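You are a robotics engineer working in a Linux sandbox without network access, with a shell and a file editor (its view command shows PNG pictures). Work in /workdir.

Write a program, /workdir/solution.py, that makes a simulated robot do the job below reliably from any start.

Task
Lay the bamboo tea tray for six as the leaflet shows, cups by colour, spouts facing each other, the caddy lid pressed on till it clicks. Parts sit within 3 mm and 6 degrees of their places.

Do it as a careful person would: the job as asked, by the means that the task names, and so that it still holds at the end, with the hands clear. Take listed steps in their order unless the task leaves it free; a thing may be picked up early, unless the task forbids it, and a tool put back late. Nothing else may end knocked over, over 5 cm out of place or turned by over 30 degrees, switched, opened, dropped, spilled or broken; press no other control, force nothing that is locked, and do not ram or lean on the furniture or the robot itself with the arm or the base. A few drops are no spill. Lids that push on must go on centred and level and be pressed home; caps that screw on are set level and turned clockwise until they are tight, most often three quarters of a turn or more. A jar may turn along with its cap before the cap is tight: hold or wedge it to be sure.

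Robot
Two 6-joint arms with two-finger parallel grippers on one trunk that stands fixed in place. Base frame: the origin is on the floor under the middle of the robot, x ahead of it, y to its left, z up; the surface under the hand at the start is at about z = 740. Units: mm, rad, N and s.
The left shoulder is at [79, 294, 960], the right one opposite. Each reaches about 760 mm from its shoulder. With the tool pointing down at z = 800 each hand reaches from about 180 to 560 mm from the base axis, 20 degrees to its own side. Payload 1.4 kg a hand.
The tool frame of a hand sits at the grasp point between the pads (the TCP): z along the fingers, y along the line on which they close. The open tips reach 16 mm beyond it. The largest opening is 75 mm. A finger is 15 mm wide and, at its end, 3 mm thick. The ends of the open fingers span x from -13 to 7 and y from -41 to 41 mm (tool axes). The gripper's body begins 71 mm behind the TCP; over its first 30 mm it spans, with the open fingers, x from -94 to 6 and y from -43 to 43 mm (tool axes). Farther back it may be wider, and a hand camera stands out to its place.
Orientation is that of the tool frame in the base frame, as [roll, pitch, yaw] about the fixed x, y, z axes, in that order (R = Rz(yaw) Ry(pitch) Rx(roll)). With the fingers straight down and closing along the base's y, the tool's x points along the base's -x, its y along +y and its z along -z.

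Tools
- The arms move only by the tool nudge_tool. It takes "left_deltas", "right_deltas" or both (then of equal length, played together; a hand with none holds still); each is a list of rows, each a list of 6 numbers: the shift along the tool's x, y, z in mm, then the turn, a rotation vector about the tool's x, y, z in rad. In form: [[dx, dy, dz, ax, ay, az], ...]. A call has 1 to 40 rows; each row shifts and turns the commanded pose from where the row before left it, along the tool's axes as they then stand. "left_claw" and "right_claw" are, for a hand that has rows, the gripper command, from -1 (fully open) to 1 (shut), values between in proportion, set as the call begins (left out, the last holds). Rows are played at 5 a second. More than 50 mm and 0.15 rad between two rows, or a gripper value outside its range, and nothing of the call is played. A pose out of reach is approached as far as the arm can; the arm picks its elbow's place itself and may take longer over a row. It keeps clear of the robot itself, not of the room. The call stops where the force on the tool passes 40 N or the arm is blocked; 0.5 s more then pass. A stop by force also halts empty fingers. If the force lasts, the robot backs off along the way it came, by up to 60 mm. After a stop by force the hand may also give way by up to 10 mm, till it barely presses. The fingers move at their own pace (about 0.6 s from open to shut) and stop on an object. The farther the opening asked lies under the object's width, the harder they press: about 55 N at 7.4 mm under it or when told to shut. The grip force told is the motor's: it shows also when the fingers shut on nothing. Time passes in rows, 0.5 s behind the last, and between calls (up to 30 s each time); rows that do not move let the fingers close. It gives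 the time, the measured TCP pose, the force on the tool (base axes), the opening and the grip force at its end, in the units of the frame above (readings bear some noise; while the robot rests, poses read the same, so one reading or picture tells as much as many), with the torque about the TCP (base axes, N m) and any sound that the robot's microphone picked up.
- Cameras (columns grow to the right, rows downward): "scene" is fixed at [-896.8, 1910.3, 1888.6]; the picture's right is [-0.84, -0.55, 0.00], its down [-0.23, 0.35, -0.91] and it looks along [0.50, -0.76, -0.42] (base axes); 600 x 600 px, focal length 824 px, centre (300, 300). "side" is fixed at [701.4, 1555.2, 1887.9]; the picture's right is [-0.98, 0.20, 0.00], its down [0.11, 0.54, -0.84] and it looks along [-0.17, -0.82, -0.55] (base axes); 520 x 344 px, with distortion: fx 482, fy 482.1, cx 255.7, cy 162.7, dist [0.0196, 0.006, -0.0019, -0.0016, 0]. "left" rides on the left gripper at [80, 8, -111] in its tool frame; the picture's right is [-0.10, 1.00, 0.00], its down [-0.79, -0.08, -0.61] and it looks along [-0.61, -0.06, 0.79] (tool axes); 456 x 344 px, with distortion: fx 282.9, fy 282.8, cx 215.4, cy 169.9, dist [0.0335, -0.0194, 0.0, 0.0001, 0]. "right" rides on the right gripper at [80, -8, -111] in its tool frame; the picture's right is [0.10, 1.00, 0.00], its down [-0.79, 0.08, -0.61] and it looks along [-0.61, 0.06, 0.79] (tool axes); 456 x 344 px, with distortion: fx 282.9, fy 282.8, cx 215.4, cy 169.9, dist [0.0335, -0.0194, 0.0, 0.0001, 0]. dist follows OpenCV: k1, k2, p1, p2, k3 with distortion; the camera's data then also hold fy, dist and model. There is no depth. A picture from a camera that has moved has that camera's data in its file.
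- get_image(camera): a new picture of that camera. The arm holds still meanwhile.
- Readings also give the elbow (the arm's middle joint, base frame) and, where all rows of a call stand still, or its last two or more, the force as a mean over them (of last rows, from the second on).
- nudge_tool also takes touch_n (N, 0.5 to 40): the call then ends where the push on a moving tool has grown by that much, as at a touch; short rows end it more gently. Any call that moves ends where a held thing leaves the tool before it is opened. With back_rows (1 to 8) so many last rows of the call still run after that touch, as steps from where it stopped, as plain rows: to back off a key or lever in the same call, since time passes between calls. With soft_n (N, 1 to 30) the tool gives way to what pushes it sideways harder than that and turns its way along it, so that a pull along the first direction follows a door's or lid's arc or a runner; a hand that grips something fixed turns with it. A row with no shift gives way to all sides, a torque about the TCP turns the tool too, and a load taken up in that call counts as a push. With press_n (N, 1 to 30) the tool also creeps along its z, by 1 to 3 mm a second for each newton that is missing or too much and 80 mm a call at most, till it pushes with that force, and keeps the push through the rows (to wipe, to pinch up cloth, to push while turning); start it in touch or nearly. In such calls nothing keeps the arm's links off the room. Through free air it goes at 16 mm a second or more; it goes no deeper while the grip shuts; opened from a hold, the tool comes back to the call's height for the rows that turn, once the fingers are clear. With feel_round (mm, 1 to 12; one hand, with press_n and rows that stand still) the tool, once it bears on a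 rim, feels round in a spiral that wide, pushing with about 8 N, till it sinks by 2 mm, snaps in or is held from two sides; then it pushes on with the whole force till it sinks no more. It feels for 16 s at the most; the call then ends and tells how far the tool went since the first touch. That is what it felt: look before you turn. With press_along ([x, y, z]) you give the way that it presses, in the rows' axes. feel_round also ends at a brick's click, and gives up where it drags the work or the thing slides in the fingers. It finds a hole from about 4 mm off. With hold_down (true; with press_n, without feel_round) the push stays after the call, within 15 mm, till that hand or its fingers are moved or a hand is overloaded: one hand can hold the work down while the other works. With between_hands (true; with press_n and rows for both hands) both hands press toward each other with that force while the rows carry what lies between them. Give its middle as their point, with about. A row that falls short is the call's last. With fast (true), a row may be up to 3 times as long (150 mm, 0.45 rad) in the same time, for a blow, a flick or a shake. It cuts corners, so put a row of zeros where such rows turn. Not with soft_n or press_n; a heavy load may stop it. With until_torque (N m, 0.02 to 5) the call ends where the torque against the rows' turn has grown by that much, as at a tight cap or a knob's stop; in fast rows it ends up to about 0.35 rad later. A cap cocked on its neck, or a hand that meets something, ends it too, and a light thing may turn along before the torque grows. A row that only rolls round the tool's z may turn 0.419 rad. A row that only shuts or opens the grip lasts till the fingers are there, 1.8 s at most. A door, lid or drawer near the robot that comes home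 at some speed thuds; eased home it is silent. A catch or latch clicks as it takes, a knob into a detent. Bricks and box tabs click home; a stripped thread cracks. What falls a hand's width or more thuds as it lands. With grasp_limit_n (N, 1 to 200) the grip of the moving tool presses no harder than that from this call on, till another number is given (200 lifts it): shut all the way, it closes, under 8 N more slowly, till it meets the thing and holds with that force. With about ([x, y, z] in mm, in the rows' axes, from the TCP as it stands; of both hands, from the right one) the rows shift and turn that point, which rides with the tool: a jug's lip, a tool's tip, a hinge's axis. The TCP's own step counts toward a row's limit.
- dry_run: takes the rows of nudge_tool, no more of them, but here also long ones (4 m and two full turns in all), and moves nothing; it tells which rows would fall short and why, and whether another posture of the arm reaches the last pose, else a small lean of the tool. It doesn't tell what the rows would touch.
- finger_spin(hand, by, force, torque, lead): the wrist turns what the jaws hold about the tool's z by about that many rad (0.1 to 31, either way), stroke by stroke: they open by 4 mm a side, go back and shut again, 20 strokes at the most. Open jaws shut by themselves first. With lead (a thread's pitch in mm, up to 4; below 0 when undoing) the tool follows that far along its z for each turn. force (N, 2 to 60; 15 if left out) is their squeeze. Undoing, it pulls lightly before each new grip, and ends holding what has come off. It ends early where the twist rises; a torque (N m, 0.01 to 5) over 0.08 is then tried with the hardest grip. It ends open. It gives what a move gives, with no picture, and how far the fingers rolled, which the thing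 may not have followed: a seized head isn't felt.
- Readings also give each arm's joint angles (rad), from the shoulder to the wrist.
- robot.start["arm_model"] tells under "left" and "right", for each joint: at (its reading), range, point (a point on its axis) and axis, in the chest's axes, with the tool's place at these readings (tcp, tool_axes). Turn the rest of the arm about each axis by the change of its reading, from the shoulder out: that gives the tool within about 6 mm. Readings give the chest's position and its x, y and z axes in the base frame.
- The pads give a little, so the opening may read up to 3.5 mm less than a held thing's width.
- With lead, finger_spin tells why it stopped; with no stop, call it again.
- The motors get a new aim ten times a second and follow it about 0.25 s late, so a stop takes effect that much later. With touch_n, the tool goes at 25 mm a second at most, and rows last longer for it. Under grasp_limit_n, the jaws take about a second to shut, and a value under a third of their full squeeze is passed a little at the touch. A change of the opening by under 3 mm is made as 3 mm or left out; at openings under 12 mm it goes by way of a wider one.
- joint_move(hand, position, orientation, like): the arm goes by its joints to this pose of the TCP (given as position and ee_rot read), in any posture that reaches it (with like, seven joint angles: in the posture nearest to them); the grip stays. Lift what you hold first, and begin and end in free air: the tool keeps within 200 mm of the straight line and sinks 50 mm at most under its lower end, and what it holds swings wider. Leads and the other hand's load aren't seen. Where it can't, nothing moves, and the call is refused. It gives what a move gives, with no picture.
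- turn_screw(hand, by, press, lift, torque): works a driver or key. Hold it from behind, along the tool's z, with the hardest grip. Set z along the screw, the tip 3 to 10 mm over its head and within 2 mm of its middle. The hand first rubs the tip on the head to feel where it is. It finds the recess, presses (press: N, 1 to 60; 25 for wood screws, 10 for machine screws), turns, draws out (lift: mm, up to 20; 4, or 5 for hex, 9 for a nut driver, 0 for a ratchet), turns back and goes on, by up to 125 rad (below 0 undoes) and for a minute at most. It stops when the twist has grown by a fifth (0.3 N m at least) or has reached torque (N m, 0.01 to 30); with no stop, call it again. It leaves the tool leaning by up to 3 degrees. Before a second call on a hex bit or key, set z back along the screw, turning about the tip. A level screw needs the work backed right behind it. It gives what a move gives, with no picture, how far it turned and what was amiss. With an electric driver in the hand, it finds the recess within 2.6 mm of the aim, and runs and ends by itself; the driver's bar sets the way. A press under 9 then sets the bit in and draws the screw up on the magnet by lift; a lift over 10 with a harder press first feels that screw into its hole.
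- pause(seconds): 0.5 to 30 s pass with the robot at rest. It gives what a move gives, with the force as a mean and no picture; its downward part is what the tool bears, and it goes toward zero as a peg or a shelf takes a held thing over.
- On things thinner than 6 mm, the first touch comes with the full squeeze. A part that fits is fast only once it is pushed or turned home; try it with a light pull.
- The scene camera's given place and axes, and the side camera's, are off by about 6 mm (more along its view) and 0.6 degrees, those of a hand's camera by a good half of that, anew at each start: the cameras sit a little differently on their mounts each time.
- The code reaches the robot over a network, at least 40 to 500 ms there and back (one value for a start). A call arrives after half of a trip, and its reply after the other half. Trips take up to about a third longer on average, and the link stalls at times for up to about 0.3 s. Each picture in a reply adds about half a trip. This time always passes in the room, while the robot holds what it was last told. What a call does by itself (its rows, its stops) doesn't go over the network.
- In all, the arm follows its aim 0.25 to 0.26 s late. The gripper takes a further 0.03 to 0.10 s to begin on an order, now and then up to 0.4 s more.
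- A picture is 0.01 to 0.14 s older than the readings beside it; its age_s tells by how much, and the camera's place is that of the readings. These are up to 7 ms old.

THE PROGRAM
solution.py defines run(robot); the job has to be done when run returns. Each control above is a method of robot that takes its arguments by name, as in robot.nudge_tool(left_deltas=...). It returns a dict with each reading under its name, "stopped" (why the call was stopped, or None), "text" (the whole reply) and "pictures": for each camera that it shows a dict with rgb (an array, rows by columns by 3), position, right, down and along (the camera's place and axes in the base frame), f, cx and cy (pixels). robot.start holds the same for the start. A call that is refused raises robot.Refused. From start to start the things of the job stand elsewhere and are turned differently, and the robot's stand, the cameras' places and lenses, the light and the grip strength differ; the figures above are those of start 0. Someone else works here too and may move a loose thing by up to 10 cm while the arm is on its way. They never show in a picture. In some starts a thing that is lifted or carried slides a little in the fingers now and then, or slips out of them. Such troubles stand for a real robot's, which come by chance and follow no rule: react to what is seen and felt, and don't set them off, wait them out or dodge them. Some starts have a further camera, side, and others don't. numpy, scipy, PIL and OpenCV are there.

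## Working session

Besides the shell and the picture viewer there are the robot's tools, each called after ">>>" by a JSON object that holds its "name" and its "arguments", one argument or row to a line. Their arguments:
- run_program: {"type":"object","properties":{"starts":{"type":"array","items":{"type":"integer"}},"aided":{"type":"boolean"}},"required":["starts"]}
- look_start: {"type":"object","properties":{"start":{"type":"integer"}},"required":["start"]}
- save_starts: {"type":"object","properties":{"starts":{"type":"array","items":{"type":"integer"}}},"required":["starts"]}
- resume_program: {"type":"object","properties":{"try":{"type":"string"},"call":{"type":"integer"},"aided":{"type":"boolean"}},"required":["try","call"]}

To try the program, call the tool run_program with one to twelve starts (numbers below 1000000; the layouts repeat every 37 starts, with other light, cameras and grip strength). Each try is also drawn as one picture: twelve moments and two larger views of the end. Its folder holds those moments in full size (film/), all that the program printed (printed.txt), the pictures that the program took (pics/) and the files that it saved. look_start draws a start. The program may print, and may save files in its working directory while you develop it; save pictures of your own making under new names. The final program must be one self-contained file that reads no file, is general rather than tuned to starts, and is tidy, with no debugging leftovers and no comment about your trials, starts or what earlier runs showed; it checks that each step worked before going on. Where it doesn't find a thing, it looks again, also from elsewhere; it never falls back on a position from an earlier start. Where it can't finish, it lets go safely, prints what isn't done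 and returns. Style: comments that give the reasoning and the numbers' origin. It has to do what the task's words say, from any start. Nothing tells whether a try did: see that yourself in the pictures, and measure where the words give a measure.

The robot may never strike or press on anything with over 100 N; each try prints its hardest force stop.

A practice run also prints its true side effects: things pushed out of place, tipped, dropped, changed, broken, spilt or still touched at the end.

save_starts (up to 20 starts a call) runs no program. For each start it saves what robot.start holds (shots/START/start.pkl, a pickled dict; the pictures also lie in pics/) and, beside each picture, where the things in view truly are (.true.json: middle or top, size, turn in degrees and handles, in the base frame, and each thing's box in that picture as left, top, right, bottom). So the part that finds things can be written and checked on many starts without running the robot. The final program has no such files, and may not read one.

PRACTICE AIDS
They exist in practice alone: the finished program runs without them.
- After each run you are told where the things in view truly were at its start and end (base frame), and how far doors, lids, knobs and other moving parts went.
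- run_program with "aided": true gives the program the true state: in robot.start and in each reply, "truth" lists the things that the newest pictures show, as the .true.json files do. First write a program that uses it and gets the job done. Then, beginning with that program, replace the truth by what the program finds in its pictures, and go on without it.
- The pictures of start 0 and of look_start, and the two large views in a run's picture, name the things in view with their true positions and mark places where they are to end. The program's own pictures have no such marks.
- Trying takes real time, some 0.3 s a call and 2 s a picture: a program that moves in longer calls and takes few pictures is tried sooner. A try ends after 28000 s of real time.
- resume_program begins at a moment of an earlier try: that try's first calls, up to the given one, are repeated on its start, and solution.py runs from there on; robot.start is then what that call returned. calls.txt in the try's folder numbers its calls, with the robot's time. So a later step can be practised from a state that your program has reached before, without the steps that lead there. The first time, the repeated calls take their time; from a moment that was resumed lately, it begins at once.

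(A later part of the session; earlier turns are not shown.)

```bash
cd /workdir && cat src/20_arm.py src/60_room.py
```

```text
# ---------------------------------------------------------------------------
# The arms. Joint vectors are (azimuth, shoulder, elbow, pitch, side, roll).
# ---------------------------------------------------------------------------

# Link lengths, from robot.start["arm_model"].
SHOULDER_OUT, UPPER_ARM, FOREARM, WRIST_LINK, FOREARM_KINK = 20.0, 264.0, 252.2, 74.0, 0.24
WRIST_IN_TOOL = np.array([-44.0, 0.0, -166.3])
# The joints' ranges, less a margin for their zero errors and for friction.
JOINT_LOW = np.array([-2.0, -1.0, 0.58, -1.40, -1.30, -1.90])
JOINT_HIGH = np.array([2.0, 1.9, 2.90, 1.44, 1.30, 1.90])
# The azimuth has this much play to either side of its reading (seen in pictures).
BACKLASH = 0.0028
# How far a joint's command leads before friction lets it move, measured with
# slow steps to and fro. The shoulder's share grows with the load on it.
FRICTION = np.array([0.0040 + BACKLASH, 0.0155, 0.0080, 0.0065, 0.0065, 0.0065])
TURNING = 0.001  # a joint's lead changes sides while its goal turns back by twice this
# After this long a way in one direction a joint trails its command evenly; it then ends within 0.6 mm.
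RUN_UP = np.array([0.009, 0.015, 0.009, 0.008, 0, 0])
# N mm for a radian between command and joint, from the force read while pressing on something firm.
STIFFNESS = np.array([80, 80, 80, 10, 10, 10]) * 1000.0
# What the readings leave out, as means and spreads over calibrations of both arms:
# six zero errors, the sag of shoulder, elbow and wrist, the base's shift and lean.
ERROR_MEAN = np.array([0, 0.008, -0.003, 0.016, 0.004, 0, 0.004, 0.035, 0.011, -0.008, -2.2, 0, -2.6, 0, -0.0145])
ERROR_SPREAD = [0.003, 0.007, 0.003, 0.035, 0.025, 0.045, 0.004, 0.018, 0.003, 0.003, 1, 1.5, 1.5, 0.003, 0.006]
PLATFORM = np.array([172.0, 470.0, 840.0])  # front, half width and top of the plate that bears the arms
OPENING = 75.0
ORIGIN = np.zeros(3)


class Arm:
    """One arm: its kinematics, their calibration, and moves that allow for friction."""

    def __init__(self, robot, name):
        self.robot, self.name = robot, name
        self.sign = 1 if name == "left" else -1
        self.base = np.array([60.0, 300.0 * self.sign, 960.0])
        # The camera's place in the tool frame, as the robot reports it.
        self.told_mount = pose([80.4, 7.9 * self.sign, -110.75 - 0.85 * self.sign],
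                               rpy(-0.6587, 0, math.pi / 2 + 0.0976 * self.sign))
        self.mount_error = Unknown([3.0, 2.5, 3.5, 0.004, 0.004, 0.004])
        self.joint_error = Unknown(ERROR_SPREAD)
        self.local_error = np.zeros(9)  # what the latest picture added to these: six joint errors and a shift
        self.park = tool_pose([270, 370 * self.sign, 960], 0, 0.1)  # out of the other arm's way, clear of the wall
        self.holds = None
        self.table_colour = None  # as this hand's camera renders it
        self.clicked = False  # a catch was heard during one of its moves
        self.take_reading(robot.start, None)
        self.told_eye = apply(inverse(self.reading), robot.start["pictures"][name]["position"])
        self.start_afresh()

    def forward(self, q):
        azimuth, shoulder, elbow, pitch, side, roll = q
        upper = math.pi / 2 - shoulder
        fore = upper - elbow + FOREARM_KINK
        tilt = math.pi - shoulder - elbow - pitch
        out = (SHOULDER_OUT + UPPER_ARM * math.cos(upper) + FOREARM * math.cos(fore)
               + WRIST_LINK * math.sin(tilt))
        up = UPPER_ARM * math.sin(upper) + FOREARM * math.sin(fore) - WRIST_LINK * math.cos(tilt)
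        axes = (rot([0, 0, azimuth]) @ rot([0, -tilt, 0]) @ rot([side, 0, 0])
                @ rot([0, 0, -roll])) * [-1, 1, -1]
        wrist = self.base + [out * math.cos(azimuth), out * math.sin(azimuth), up]
        return pose(wrist - axes @ WRIST_IN_TOOL, axes)

    def joints(self, tool):
        """Inverse kinematics; beyond the reach the elbow comes out straight."""
        x, y, z = tool[:3, 3] + tool[:3, :3] @ WRIST_IN_TOOL - self.base
        azimuth = math.atan2(y, x)
        cos, sin = math.cos(azimuth), math.sin(azimuth)
        (bx, by, bz), (fx, fy, fz) = tool[:3, 0], tool[:3, 2]
        side = math.asin(max(-1.0, min(1.0, fy * cos - fx * sin)))
        tilt = math.atan2(fx * cos + fy * sin, -fz)
        out = math.hypot(x, y) - WRIST_LINK * math.sin(tilt) - SHOULDER_OUT
        up = z + WRIST_LINK * math.cos(tilt)
        bend = math.acos(max(-1.0, min(1.0, (out * out + up * up - UPPER_ARM ** 2 - FOREARM ** 2)
                                       / (2 * UPPER_ARM * FOREARM))))
        shoulder = math.pi / 2 - math.atan2(up, out) - math.atan2(
            FOREARM * math.sin(bend), UPPER_ARM + FOREARM * math.cos(bend))
        elbow = bend + FOREARM_KINK
        ahead = -(bx * cos + by * sin) * math.cos(tilt) - bz * math.sin(tilt)
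        roll = math.atan2((by * cos - bx * sin) / max(math.cos(side), 1e-6), ahead)
        return np.array([azimuth, shoulder, elbow, math.pi - tilt - shoulder - elbow, side, roll])

    def reaches(self, tool, margin=0.0):
        q = self.joints(inverse(self.footing()) @ tool)
        return bool(np.all(q > JOINT_LOW + margin) and np.all(q < JOINT_HIGH - margin))

    def error_at(self, q):
        """True joint angles minus read ones: zero errors, and sag in step with the weight's lever."""
        error = ERROR_MEAN + self.joint_error.value
        fore = math.sin(q[1] + q[2] - FOREARM_KINK)
        hand = math.sin(q[1] + q[2] + q[3])
        loads = [math.sin(q[1]) + 0.6 * fore + 0.2 * hand - 1.0, fore + 0.3 * hand - 1.0,
                 hand - 0.3, math.sin(q[4])]
        return error[:6] + np.concatenate([[-0.3 * error[4]], error[6:10] * loads, [0]])

    def footing(self):
        """The error of the arm's base. The wrist's zero errors hardly move the tips of
        a hand in its usual posture: each comes with a shift that makes up for it."""
        error = ERROR_MEAN + self.joint_error.value
        lean = rot([error[13], error[14], 0])
        shift = error[10:13] + [229 * error[3], -43 * error[4] - 25 * error[5], 0]
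        return pose(self.base + shift - lean @ self.base, lean)

    def mount(self):
        error = self.mount_error.value
        return pose(self.told_mount[:3, 3] + error[:3], rot(error[3:]) @ self.told_mount[:3, :3])

    def tool_at(self, q, local_error=None):
        error = self.local_error if local_error is None else local_error
        return shifted(self.footing() @ self.forward(q + self.error_at(q) + error[:6]), error[6:])

    def tool(self):
        """Where the tool truly is, as far as is known."""
        return self.tool_at(self.q)

    def reading_for(self, tool):
        true = self.joints(inverse(self.footing()) @ shifted(tool, -self.local_error[6:])) - self.local_error[:6]
        return true - self.error_at(true - self.error_at(true))

    def take_reading(self, reply, came_from):
        """Note a reply; within its play the azimuth stays toward where it `came_from`."""
        self.reading = pose(reply[self.name + "_position"], rpy(*reply[self.name + "_ee_rot"]))
        self.q = self.joints(self.reading)
        if came_from is not None:
            self.q[0] += np.clip(came_from - self.q[0], -BACKLASH, BACKLASH)
        self.width = reply[self.name + "_width"]
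        self.force = np.array(reply[self.name + "_wrist_force"])

    def start_afresh(self):
        """The robot's commanded pose can't be read; at the start and after a stop it lies near the arm."""
        self.goal = self.trail = self.q  # the readings that the command is to bring about, and a little behind them
        self.command = self.forward(self.q)

    def lead(self, goal):
        """How far each joint's command has to lead this goal, toward the side to which it last turned."""
        self.trail = np.clip(self.trail, goal - TURNING, goal + TURNING)
        load = [1, 0.6 + 0.7 * math.sin(max(goal[1], 0.0)), 1, 1, 1, 1]
        return FRICTION * load * (goal - self.trail) / TURNING

    def play(self, commands, **options):
        """Send commanded joint vectors as rows; False if the robot stopped early."""
        rows, azimuth = [], self.q[0]
        for command in commands:
            # Drawn along on a longer leash than the true one, this ends on the side the joint came from.
            azimuth = np.clip(azimuth, command[0] - 0.012, command[0] + 0.012)
            start, goal = self.command, self.forward(command)
            step = inverse(start) @ goal
            parts = 1 + int(max(np.linalg.norm(step[:3, 3]) / 49, np.linalg.norm(turn_of(step[:3, :3])) / 0.147))
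            for between in [blend(start, goal, (i + 1) / parts) for i in range(parts - 1)] + [goal]:
                step, self.command = inverse(self.command) @ between, between
                rows.append([*step[:3, 3].tolist(), *turn_of(step[:3, :3]).tolist()])
        return all(self.send(rows[first:first + 40], azimuth, **options) for first in range(0, len(rows), 40))

    def send(self, rows, came_from, claw=None, **options):
        if claw is not None:
            options[self.name + "_claw"] = claw
        try:
            reply = self.robot.nudge_tool(**{self.name + "_deltas": rows}, **options)
        except self.robot.Refused:
            self.start_afresh()
            return False
        self.take_reading(reply, came_from)
        self.clicked |= "snap" in reply["text"] or "click" in reply["text"]
        completed = not reply["stopped"] and "out of reach" not in reply["text"]
        if not completed:
            self.start_afresh()
        return completed

    def follow(self, goals, **options):
        """Move through these joint readings, one row each; False if the robot stopped early."""
        self.goal = goals[-1]
        return self.play([goal + self.lead(goal) for goal in goals], **options)

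    def learn(self, point, hopped=False):
        """After a free move, put what the arm has missed its goal by down to the command.

        Up to 2.5 mm of a miss is the scatter of joints that stick and slip. A hop
        repeats a third of that the next time, and three quarters across the arm."""
        reached, meant = self.forward(self.q), self.forward(self.goal)
        miss, turn = apply(reached, point) - apply(meant, point), turn_of(meant[:3, :3].T @ reached[:3, :3])
        if not hopped and np.linalg.norm(turn) > 0.015:  # less is within the wrist's friction
            self.command = self.command @ about(point, 0.7 * turn)
        shares = np.maximum(1 - 2.5 / max(np.linalg.norm(miss), 2.5), hopped * np.array([0.35, 0.75, 0.35]))
        axes = rot(self.q[0] * UP)
        self.command = shifted(self.command, axes @ (shares * (miss @ axes)))

    def steer(self, goals, **options):
        """Follow these goals through free air."""
        completed = self.follow(goals, **options)
        if completed:
            self.learn(self.foot())
        return completed

    def foot(self):
        """The middle of the held part's underside in the tool frame, or else the TCP."""
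        return self.holds.pose(np.eye(4))[:3, 3] if self.holds else ORIGIN

    def aim(self):
        """Where the tool is meant to be."""
        return self.tool_at(self.goal)

    def line(self, start, goal, pace):
        """Joint readings for a straight move, at most `pace` mm a row."""
        return [self.reading_for(blend(start, goal, share)) for share in paced(way_between(start, goal), pace)]

    def glide(self, goal, pace=40.0, **options):
        return self.steer(self.line(self.aim(), goal, pace), **options)

    def bringing(self, point, place):
        """The readings that bring a point of the tool frame to a place, with side and roll left as they are.

        Joints that rest add no scatter of their own, so this is the way to make fine moves."""
        ways = np.array([[1, 0, 0, 0, 0, 0], [0, 1, 0, -1, 0, 0], [0, 0, 1, -1, 0, 0]])
        q = self.goal
        for _ in range(4):
            here, *moved = [apply(self.tool_at(q + 1e-4 * way), point) for way in (0, *ways)]
            step = np.linalg.solve((moved - here).T / 1e-4, place - here)
            q = np.clip(q + step @ ways, JOINT_LOW - 0.1, JOINT_HIGH + 0.05)
        if np.linalg.norm(apply(self.tool_at(q), point) - place) > 1:
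            raise Trouble("a place is out of the " + self.name + " arm's reach")
        return q

    def hop(self, point, place):
        """Bring a point of the tool frame down to a place from about 10 mm above it.

        Joints that would hardly turn on that way stick where they happen to be. Taken back by
        a run-up first, they come in from the same side each time and follow small corrections."""
        goal = self.bringing(point, place)
        way = goal - self.bringing(point, place + 10 * UP)
        start = goal - np.where(way > 0.001, 1, -1) * np.maximum(np.abs(way), RUN_UP)
        distance = np.linalg.norm(apply(self.tool_at(start), point) - apply(self.aim(), point))
        goals = [self.goal + share * (start - self.goal) for share in paced(distance, 14) + [1]]
        self.trail = np.concatenate([self.trail[:4], goal[4:]])  # side and roll rest best without a lead
        completed = self.follow(goals + [start + share * (goal - start) for share in (0.25, 0.5, 0.7, 0.85, 0.95, 1)])
        if completed:
            self.learn(point, hopped=True)
        return completed

    def step(self, point, rise):
        """Move a point of the tool frame straight up or down by a few mm, where it may be in touch."""
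        goal = self.bringing(point, apply(self.aim(), point) + rise * UP)
        return self.follow([self.goal + share * (goal - self.goal) for share in paced(abs(rise), 1.5 + abs(rise) / 5)])

    def push(self, point, force):
        """Press straight down with a point of the tool frame that already touches.

        Each joint's command leads by its share of the load over its stiffness. A command
        that only went down would push sideways too, as the wrist is far the softest."""
        heights = np.array([apply(self.forward(self.goal + 1e-4 * way), point)[2] for way in (0, *np.eye(6))])
        command = self.goal - force * (heights[1:] - heights[0]) / 1e-4 / STIFFNESS
        return self.play([command, command])

    def grip(self, width, **options):
        """Set the fingers' opening with the arm's command at rest."""
        self.send([[0.0] * 6], self.q[0], claw_for(width), **options)


def way_between(a, b):
    """The length of a move between two poses; a radian counts as 320 mm, as in the limits of a row."""
    return max(np.linalg.norm(b[:3, 3] - a[:3, 3]), 320 * np.linalg.norm(turn_of(a[:3, :3].T @ b[:3, :3])))


def paced(length, pace):
    """Shares of a way at the end of each row.

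    The soft arm swings with a period of 0.5 to 0.8 s, and hardly overshoots if speed is gained and lost as slowly."""
    rows = 1 + int(length / pace)
    easing = [0.2, 0.3, 0.3, 0.2] if length / rows > 5 else [1]
    return list(np.cumsum(np.convolve(np.ones(rows) / rows, easing)))


def claw_for(width):
    return float(np.clip(1 - 2 * width / OPENING, -1, 1))


# ---------------------------------------------------------------------------
# The room: what stands where, and how far a hand keeps from it.
# ---------------------------------------------------------------------------

# Spheres (x, y, z, radius) in the tool frame round the camera, the gripper's body and the wrist, with some mm to spare.
HAND_BALLS = np.array([(80, y, -111, 23) for y in (-8, 8)]
                      + [(x, y, -86, 19) for x in (-80, -56, -32, -8) for y in (-29, 0, 29)]
                      + [(-44, 0, -135, 56), (-44, 0, -185, 50), (35, 0, -111, 14)], float)
HAND_MIDDLE = np.array([20.0, 0.0, -90.0])  # all of the hand lies within 130 mm of this
MOTOR_AHEAD, MOTOR_RADIUS = 65.0, 45.0  # a motor stands out from the wrist in the arm's plane, whatever the roll


class Room:
    FAR = 830.0  # no hand reaches a thing beyond this x
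    WALL = 18.0  # the wall stands this far beyond the table's right end
    ORGANISER = 60.0  # height of the box at the left
    LEAFLET = 212.0  # half its width; it leans back by 45 degrees
    TRUNK = 30.0  # the robot's own front, above its platform
    ARM_BASES = np.array([(60, 300, 1015, 72), (60, -300, 1015, 72)], float)
    OTHER_ARM = 290.0  # the parked arm keeps beyond this distance from the middle

    def __init__(self, tray):
        self.tray = tray
        holder = Thing("holder", HOLDER, pose([*Tray.HOLDER, Tray.DECK]), (0.01,) * 6, tray=tray)
        self.things = [tray, holder]
        self.mishaps = []  # (arm, tool's pose, weight) where something has not worked

    def measure(self, pictures):
        """Find the table's edges, the organiser and the leaflet by their colours."""
        pitch = 4.0
        xs, ys = np.arange(100, 960, pitch, np.float32), np.arange(-760, 700, pitch, np.float32)

        def shares(colour):
            tinted, weight = tint_map(pictures, colour, xs, ys, TABLE)
            return np.float32((tinted + 0.0005) / (weight + 0.001))

        grey, wood, bamboo = shares("grey") - 0.5, shares("table"), shares("bamboo")
        middle, beside = (xs > 280) & (xs < 640), ys > self.tray.pose()[1, 3] + 220
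        self.right = ys[np.cumsum(grey[middle].sum(0)[ys < -350]).argmax()] + pitch / 2
        self.near = xs[np.cumsum(grey[:, abs(ys) < 350].sum(1)[xs < 400]).argmax()] + pitch / 2
        self.left = ys[beside][np.cumsum((wood - bamboo)[middle].sum(0)[beside]).argmax()]
        # The leaflet's foot is a white strip with bare table before and beside it.
        grey[(xs < self.near + 40)[:, None] | (ys < self.right + 8)] = -0.5
        grid = np.stack(np.meshgrid(np.arange(-24, 25), np.arange(-64, 65), [0], indexing="ij"), -1)[:, :, 0] * pitch
        trials = []
        for yaw in np.arange(-0.36, 0.37, 0.03):
            behind, across, _ = (grid @ rot([0, 0, yaw])).T
            strip = (np.abs(behind - 10) < 10) & (np.abs(across) < self.LEAFLET)
            template = np.float32(2 * strip) - ((behind > -12) & (behind < 20) & (np.abs(across) < self.LEAFLET + 30))
            _, score, _, (column, row) = cv2.minMaxLoc(cv2.matchTemplate(grey, template.T, cv2.TM_CCORR))
            trials.append((score, upright([xs[row + 24], ys[column + 64], TABLE], yaw)))
        self.leaflet = max(trials, key=lambda trial: trial[0])[1]

    def standing(self):
        return [thing for thing in self.things[1:] if not thing.hand]

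    def named(self, name):
        return [thing for thing in self.things if thing.name == name]

    def area(self):
        return self.near - 40, self.FAR, self.right - 40, self.left + 40

    def floor_under(self, point):
        return TABLE + Tray.DECK * (self.beside_tray(point) < 0)

    def at_recess(self, point):
        place = apply(inverse(self.tray.pose()), point)
        return any(math.dist(place[:2], recess[:2]) < 20 for recess in Tray.RECESSES)

    def top_under(self, point, radius=0.0):
        columns = self.columns()
        under = np.hypot(*(columns[:, :2] - point[:2]).T) < columns[:, 3] + radius
        return columns[under, 2].max(initial=self.floor_under(point))

    def beside_tray(self, points):
        """How far these points are outside the tray's outline; below zero within it."""
        return (np.abs(apply(inverse(self.tray.pose()), points)[..., :2]) - Tray.HALF).max(-1)

    def inland(self, points):
        """How far these points are from the table's edges, the organiser and the leaflet; below zero beyond them."""
        (x, y, _), (behind, across, _) = points.T, apply(inverse(self.leaflet), points).T
        leaflet = np.maximum(-behind, np.abs(across) - self.LEAFLET)
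        return np.min([x - self.near, self.FAR - x, y - self.right, self.left - y, leaflet], axis=0).T

    def bears(self, place, margin=0.0):
        """Whether there is table under this pose, or the tray's deck if it is at that height, with a margin."""
        point = place[:3, 3]
        if point[2] > TABLE + Tray.FLOOR / 2:
            return self.beside_tray(point) < -margin
        return min(self.inland(point), self.beside_tray(point)) > margin

    def holds_up(self, thing):
        """Whether a thing could rest in its pose: over the table, and touching it or something else."""
        there = thing.pose()
        return (self.inland(apply(there, thing.shape.middle)) > 2
                and self.gaps(thing.shape.balls(there), self.columns(but=[thing])).min() < 5)

    def settle(self, thing, there, spread):
        """Note where a thing stands; over the tray it goes along with that."""
        thing.move(there, spread, tray=self.tray if self.beside_tray(apply(there, thing.shape.middle)) < 0 else None)

    def columns(self, but=(), berth=0.0):
        """Upright cylinders (x, y, top, radius) round all that stands about, wider by `berth` for loose things."""
        return np.vstack([self.ARM_BASES] + [thing.shape.columns(thing.pose()) + [0, 0, 0, 0 if thing.tray else berth]
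                                             for thing in self.standing() if thing not in but])

    def gaps(self, balls, columns, low=0):
        """Each sphere's distance from all else; the first `low` ones may come right down to the table or the deck."""
        x, y, z, radius = balls.T
        under = z - radius - TABLE
        columns = columns[np.hypot(*(columns[:, :2] - balls[0, :2]).T) < 260]
        apart = np.hypot(x[:, None] - columns[:, 0], y[:, None] - columns[:, 1]) - radius[:, None] - columns[:, 3]
        things = np.maximum(apart, under[:, None] + TABLE - columns[:, 2]).min(1, initial=np.inf)
        beside_tray = self.beside_tray(balls[:, :3]) - radius
        over_deck = beside_tray + 2 * radius < -Tray.RIM_WIDTH
        may_sink = (np.arange(len(balls)) < low) & (under > np.where(over_deck, Tray.DECK, 0) - 1)
        tray = np.where(may_sink & over_deck, np.inf, np.maximum(beside_tray, under - Tray.RIM))
        behind, across, _ = apply(inverse(self.leaflet), balls[:, :3]).T
        leaflet = np.maximum((z - TABLE - behind) / math.sqrt(2), np.abs(across) - self.LEAFLET) - radius
        robot = np.minimum((np.abs(balls[:, :3]) - PLATFORM).max(1), x - self.TRUNK) - radius
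        return np.min([things, tray, leaflet, robot, np.where(may_sink, np.inf, under),
                       y - radius - self.right + self.WALL,
                       np.maximum(self.left - y - radius, under - self.ORGANISER)], axis=0)

    def clearance(self, arm, tool, width, columns, low=False, held=None):
        """How far the hand, with what it holds, keeps from all else.

        If `low`, the fingers may be at the table, and so may the camera's spheres: that leaves it 7 mm."""
        fingers = finger_balls(round(width))
        balls = np.vstack([fingers, HAND_BALLS])
        balls[:, :3] = apply(tool, balls[:, :3])
        wrist, fingers_way = apply(tool, WRIST_IN_TOOL), tool[:3, 2]
        outward = (wrist - arm.base) * [1, 1, 0]
        ahead = UP * (fingers_way @ outward) - outward * fingers_way[2]
        balls = np.vstack([balls, [*wrist + MOTOR_AHEAD * ahead / np.linalg.norm(ahead), MOTOR_RADIUS]]
                          + ([held.shape.balls(held.pose(tool))] if held else []))
        gaps = self.gaps(balls, columns, len(fingers) + 2 if low else 0)
        return np.minimum(gaps, arm.sign * balls[:, 1] - balls[:, 3] + self.OTHER_ARM).min()

    def misgivings(self, arm, tool):
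        """The cost of going where this arm has had a mishap, the higher if it is in the same heading."""
        return sum(weight * (2.5 if math.cos(heading_of(tool) - heading_of(other)) > 0.9 else 1)
                   for whose, other, weight in self.mishaps if whose is arm and flat_distance(tool, other) < 60)


@functools.lru_cache
def finger_balls(width):
    return Fingers(width).balls()
```

```bash
cd /workdir && cat plansim.py mksnap.py devdrv.py build.sh
```

```text
from rep import *
import sys,time
LAY=pickle.load(open('layouts.pkl','rb'))
class Sim(Job):
    def note(s,*a): s.log.append(' '.join(str(x) for x in a))
    def clear_doubts(s):
        for t in s.room.standing(): t.doubted=False
    def search(s,*a): return False
    def drive(s,arm,goal,width=None):
        if width is not None and not arm.holds: arm.width=width
        w=route(s.room,arm,goal,arm.width);arm.q=arm.goal=w[-1]
    def pick(s,part,m):
        a=m.arm;k=KINDS[part.name];s.n+=1
        if m.cost>5 or tilt_of(m.grasp)>.7 or (m.spot is not None and part.name!='brush'): s.note('%s%s c%.0f t%.2f e%.2f%s'%(part.name,part.pose()[:2,3].round().astype(int),m.cost,tilt_of(m.grasp),a.reading_for(m.grasp)[2],' via' if m.spot is not None else ''))
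        s.travel(a,raised(a,m.grasp,m.grasp[2,3]+hover_for(k)),opening_for(k))
        a.q=a.goal=a.reading_for(m.grasp);a.width=k.width;part.move(part.pose(),IN_HAND,hand=a);a.holds=part;s.up(a)
    def draw_near(s,part,m):
        a=m.arm;s.note('DRAW %s c%.1f t%.2f q%s'%(part.pose()[:2,3].round(),m.cost,tilt_of(m.grasp),a.reading_for(m.grasp).round(2)))
        s.travel(a,raised(a,m.grasp,m.grasp[2,3]+HOVER),0);a.q=a.goal=a.reading_for(shifted(m.grasp,m.draw));s.room.settle(part,shifted(part.pose(),m.draw),SEEN);s.up(a)
    def up(s,a): a.q=a.goal=a.reading_for(raised(a,a.aim(),a.aim()[2,3]+HOVER))
    def put(s,part,m,there,h):
        a=m.arm;tool=holding(part,there,m.heading,m.lean);s.travel(a,shifted(tool,h*UP));a.q=a.goal=a.reading_for(tool)
        p=part.pose();a.holds=None;s.room.settle(part,upright(there[:3,3],yaw_of(p)),SEEN);a.width=min(75,a.width+12);s.up(a)
    def set_down(s,part,m): s.put(part,m,m.spot,APPROACH)
    def insert(s,part,m,seat): s.put(part,m,seat.pose(),seat.depth+APPROACH)
    def press(s,seat): return True
def sim(l,mod=None):
    j=Sim(FakeRobot());restore(j,pickle.loads(pickle.dumps(LAY[l])));j.log=[];j.n=0
    if mod: mod(j)
    t0=time.time();j.work()
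    if j.undone(): j.note('|| again');j.work()
    print(l,'moves',j.n,'UNDONE' if j.undone() else 'ok',[s.name for s in j.undone()] or '','; '.join(j.log),'%.0fs'%(time.time()-t0),flush=True)
    return j
if __name__=='__main__':
    for l in map(int,sys.argv[1:]):
        if l in LAY: sim(l)
# mksnap.py run look_n|fill:seat [extra.py]  -> snap.py (embeds the snapshot)
import sys,pickle,base64,zlib
L=pickle.load(open(f'/workdir/runs/{sys.argv[1]}/log.pkl','rb'))
if sys.argv[2].startswith('fill:'): s=[e['before'] for e in L if e['kind']=='fill' and e['seat']==int(sys.argv[2][5:])][0]
else: s=[e['after'] for e in L if e['kind']=='look' and 'after' in e and e['after']['n']==int(sys.argv[2])][0]
print('call',s['n'])
open('/workdir/snap.py','w').write('import base64,zlib\nSNAP=pickle.loads(zlib.decompress(base64.b64decode(%r)))\n_T["n"]=SNAP["n"]\n'%base64.b64encode(zlib.compress(pickle.dumps(s)))+''.join(open(f).read() for f in sys.argv[3:]))


# ---- development driver (not part of the final program) ----
import pickle, traceback, time as _time
np.set_printoptions(precision=1, suppress=True, linewidth=200)
_LOG = []; _T = {"t": 0.0, "n": 0, "cap": 2100}; _OUT = []; _PR = []
class _Cap(BaseException): pass
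def say(*a):
    _OUT.append("%6.1f #%d " % (_T["t"], _T["n"]) + " ".join(str(x) for x in a))
def _flush():
    open("dev.txt", "w").write("\n".join(_OUT) + "\n"); pickle.dump(_LOG, open("log.pkl", "wb"))
_print = print
def print(*a):
    say("PRINT", *a); _PR.append(" ".join(a))
class _Rob:
    def __init__(s, r):
        s._r = r; s.start = dict(r.start); s.Refused = r.Refused
        if "left" not in s.start.get("pictures", {}) or "right" not in s.start["pictures"]:
            s.start["pictures"] = {h: dict(position=apply(pose(s.start[h + "_position"], rpy(*s.start[h + "_ee_rot"])), [80.5, y, z])) for h, y, z in (("left", 7.8, -111.6), ("right", -7.9, -110))}
    def __getattr__(s, k):
        def f(**kw):
            if _T["t"] > _T["cap"]: raise _Cap()
            r = getattr(s._r, k)(**kw); _T["n"] += 1; _T["t"] = r.get("time_s", _T["t"])
            extra = [l for l in r["text"].split("\n") if ":" not in l or l.startswith(("sound", "heard"))]
            if k == "pause": say("  PAUSE")
            if r["stopped"] or (extra and k != "get_image"): say("  REPLY", r["stopped"], extra)
            return r
        return f
def snap(j):
    T = j.room.things if j.room else []
    ix = lambda t: T.index(t) if t in T else None
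    return dict(n=_T["n"], t=_T["t"],
        arms=[dict(q=a.q, goal=a.goal, command=a.command, trail=a.trail, width=a.width, local=a.local_error.copy(), mount=a.mount_error.value.copy(), joint=a.joint_error.value.copy(), colour=a.table_colour, holds=ix(a.holds)) for a in j.arms],
        things=[(t.name, t.rest, t.error.value.copy(), t.error.spread, t.hand and t.hand.name, bool(t.tray), t.false_alarms, t.doubted) for t in T],
        room={k: v for k, v in vars(j.room).items() if k not in ("tray", "things", "mishaps")} if j.room else None,
        clicked=j.clicked, seats=[ix(s.part) for s in j.seats])
def restore(j, s):
    arms = {a.name: a for a in j.arms}; T = []
    for name, rest, val, spread, hand, tray, fa, *d in s["things"]:
        t = Thing(name, Tray() if name == "tray" else HOLDER if name == "holder" else KINDS[name].shape, rest, spread, arms.get(hand), T[0] if tray else None)
        t.error.value = val.copy(); t.false_alarms = fa; t.doubted = bool(d and d[0]); T.append(t)
    j.room = Room(T[0]); j.room.things = T; vars(j.room).update(s["room"]); j.seats = leaflet_seats(T[0])
    for a, d in zip(j.arms, s["arms"]):
        a.q, a.width, a.local_error, a.table_colour = d["q"], d["width"], np.r_[d["local"], 0, 0, 0][:9], d["colour"]
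        a.goal, a.command, a.trail = d["goal"], d["command"], d.get("trail", d["goal"])
        a.mount_error.value, a.joint_error.value = d["mount"], d["joint"]; a.holds = None if d["holds"] is None else T[d["holds"]]
    for seat, i in zip(j.seats, s["seats"]): seat.part = None if i is None else T[i]
    j.clicked = s.get("clicked", False)
def _wrap(cls, name, before=None, after=None):
    old = getattr(cls, name)
    def f(self, *a, **k):
        c = before(self, *a, **k) if before else None
        r = old(self, *a, **k)
        if after: after(self, r, c, *a, **k)
        return r
    setattr(cls, name, f)
def _lb(j, arm, focus=None, **k):
    e = dict(kind="look", arm=arm.name, focus=j.room.things.index(focus) if focus else None, before=snap(j)); _LOG.append(e)
    return e, arm.tool(), focus and focus.pose(), arm.holds and inverse(arm.tool()) @ arm.holds.pose()
def _la(j, pic, c, arm, focus=None, **k):
    e, tool, f0, h0 = c; e["after"] = snap(j); S = j.room.things; pic.number = _T["n"]
    txt = "  look tool%s" % (arm.tool() - tool)[:3, 3]
    if focus: txt += " focus%s sup %d/%d" % ((focus.pose() - f0)[:3, 3], *support([pic], focus, S))
    if arm.holds:
        h = inverse(arm.tool()) @ arm.holds.pose()
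        txt += " held%s%s sup %d/%d" % ((h - h0)[:3, 3], np.degrees(turn_of(h[:3, :3] @ h0[:3, :3].T)), *support([pic], arm.holds, S))
        if _T.get("seat"):
            o = arm.holds.pose(); g = _T["seat"].pose(); d = (o - g)[:3, 3] @ rot([0, 0, arm.q[0]])
            txt += " | over seat(rad,tan,z)%s lean %.1f" % (d - _T["seat"].depth * UP, np.degrees(lean_of(o)))
    say(txt, "tray %d/%d" % support([pic], S[0], S), [t.name for t in S if t.doubted] or "")
_wrap(Watcher, "look", _lb, _la)
def _pa(j, m, c, p, seat=None, wanted=None):
    _T["seat"] = seat if m.spot is None else None
    say("PLAN", p.name, p.pose()[:3, 3], "held" if p.hand else "", m.arm and m.arm.name, "cost %.1f" % m.cost, "" if m.grasp is None else "tilt %.2f" % tilt_of(m.grasp), "" if m.spot is None else "via %s lean %.2f" % (m.spot[:3, 3], m.lean), "RIGHTING" if m.heading is None else "")
_wrap(Job, "plan", None, _pa)
def _fb(j, seat):
    _LOG.append(dict(kind="fill", seat=j.seats.index(seat), before=snap(j))); _flush()
_wrap(Job, "serve", _fb)
_wrap(Arm, "grip", None, lambda a, r, c, w, **k: say("  grip", round(w), "->", a.width, "force", a.force))
def _ca(a, r, c, goals, **k):
    e = (apply(a.tool(), a.foot()) - apply(a.aim(), a.foot())) @ rot([0, 0, a.q[0]])
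    say("  move", len(goals), "sh %.2f" % a.q[1], _T.get("kind", ""), "err", e, "turn %.0f" % (1000 * np.linalg.norm(turn_of(a.tool()[:3, :3] @ a.aim()[:3, :3].T))))
_wrap(Arm, "follow", None, _ca)
def _sa(j, r, c, part, move, seat):
    o = inverse(seat.pose()) @ part.pose()
    say("SITS", part.name, not part.doubted, o[:3, 3], "nominal %.1f" % flat_distance(part.pose(), seat.nominal()), "lean %.1f" % np.degrees(lean_of(o)), "yaw %.1f" % np.degrees(yaw_of(o)) if part.shape.tubes else "", "hops", _T.get("hops"), "dips", _T.get("dips"))
_wrap(Handler, "insert", lambda j, *a: _T.update(dips=0, hops=0), _sa)
_wrap(Handler, "line_up", lambda j, arm, seat, h, aim: (_T.update(dips=_T.get("dips", 0) + 1), say("  line up", aim, "q", 100 * arm.q)))
_wrap(Arm, "hop", lambda a, *r: _T.update(hops=_T.get("hops", 0) + 1, kind="hop"))
_wrap(Arm, "step", lambda a, *r: _T.update(kind="step"))
_wrap(Arm, "steer", lambda a, *r, **k: _T.update(kind="steer"))
_wrap(Handler, "lower", None, lambda j, r, c, *a: say("  lower %.1f" % r))
_wrap(Arm, "push", None, lambda a, r, c, p, f: say("  push", f, a.force))
_wrap(Handler, "press", None, lambda j, r, c, *a: say("PRESS", r))
_wrap(Watcher, "survey", None, lambda j, r, c: say("SURVEY", r, j.room and (j.missing(), j.room.tray.pose()[:2, 3], round(np.degrees(yaw_of(j.room.tray.pose()))))))
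def _eb(j, p, *a):
    _LOG.append(dict(kind="examine", name=p.name, pose=p.pose(), before=snap(j))); return p.pose()
_wrap(Watcher, "examine", _eb, lambda j, r, c, p, *a: say("EXAMINED", p.name, r, c[:3, 3], "->", p.pose()[:3, 3], "lean %.0f" % np.degrees(lean_of(p.pose()))))
_wrap(Watcher, "relocate_tray", lambda j: j.room.tray.pose(), lambda j, r, c: say("TRAY", (j.room.tray.pose() - c)[:3, 3], "%.1f" % np.degrees(yaw_of(inverse(c) @ j.room.tray.pose()))))
_wrap(Watcher, "search", lambda j, *w: say("SEARCH", *w), lambda j, r, c, *w: say("SEARCHED", r, j.missing()))
def run(robot):
    j = Job(_Rob(robot))
    try:
        DEV(j)
    except (Exception, _Cap):
        say(traceback.format_exc()); _print(traceback.format_exc()[-400:])
    _LOG.append(dict(kind="end", before=snap(j)))
    _flush(); _print("t=%.0f" % _T["t"], "troubles", len(_PR) - 1, _PR[-1:] )
def DEV(j): j.do()
#!/bin/bash
# build.sh [extra.py]: development build; build.sh final: the plain program
cd /workdir
if [ "$1" = final ]; then cat src/*.py > solution.py; else cat src/*.py devdrv.py $1 > solution.py; fi
python3 -m py_compile solution.py && wc -l solution.py
```

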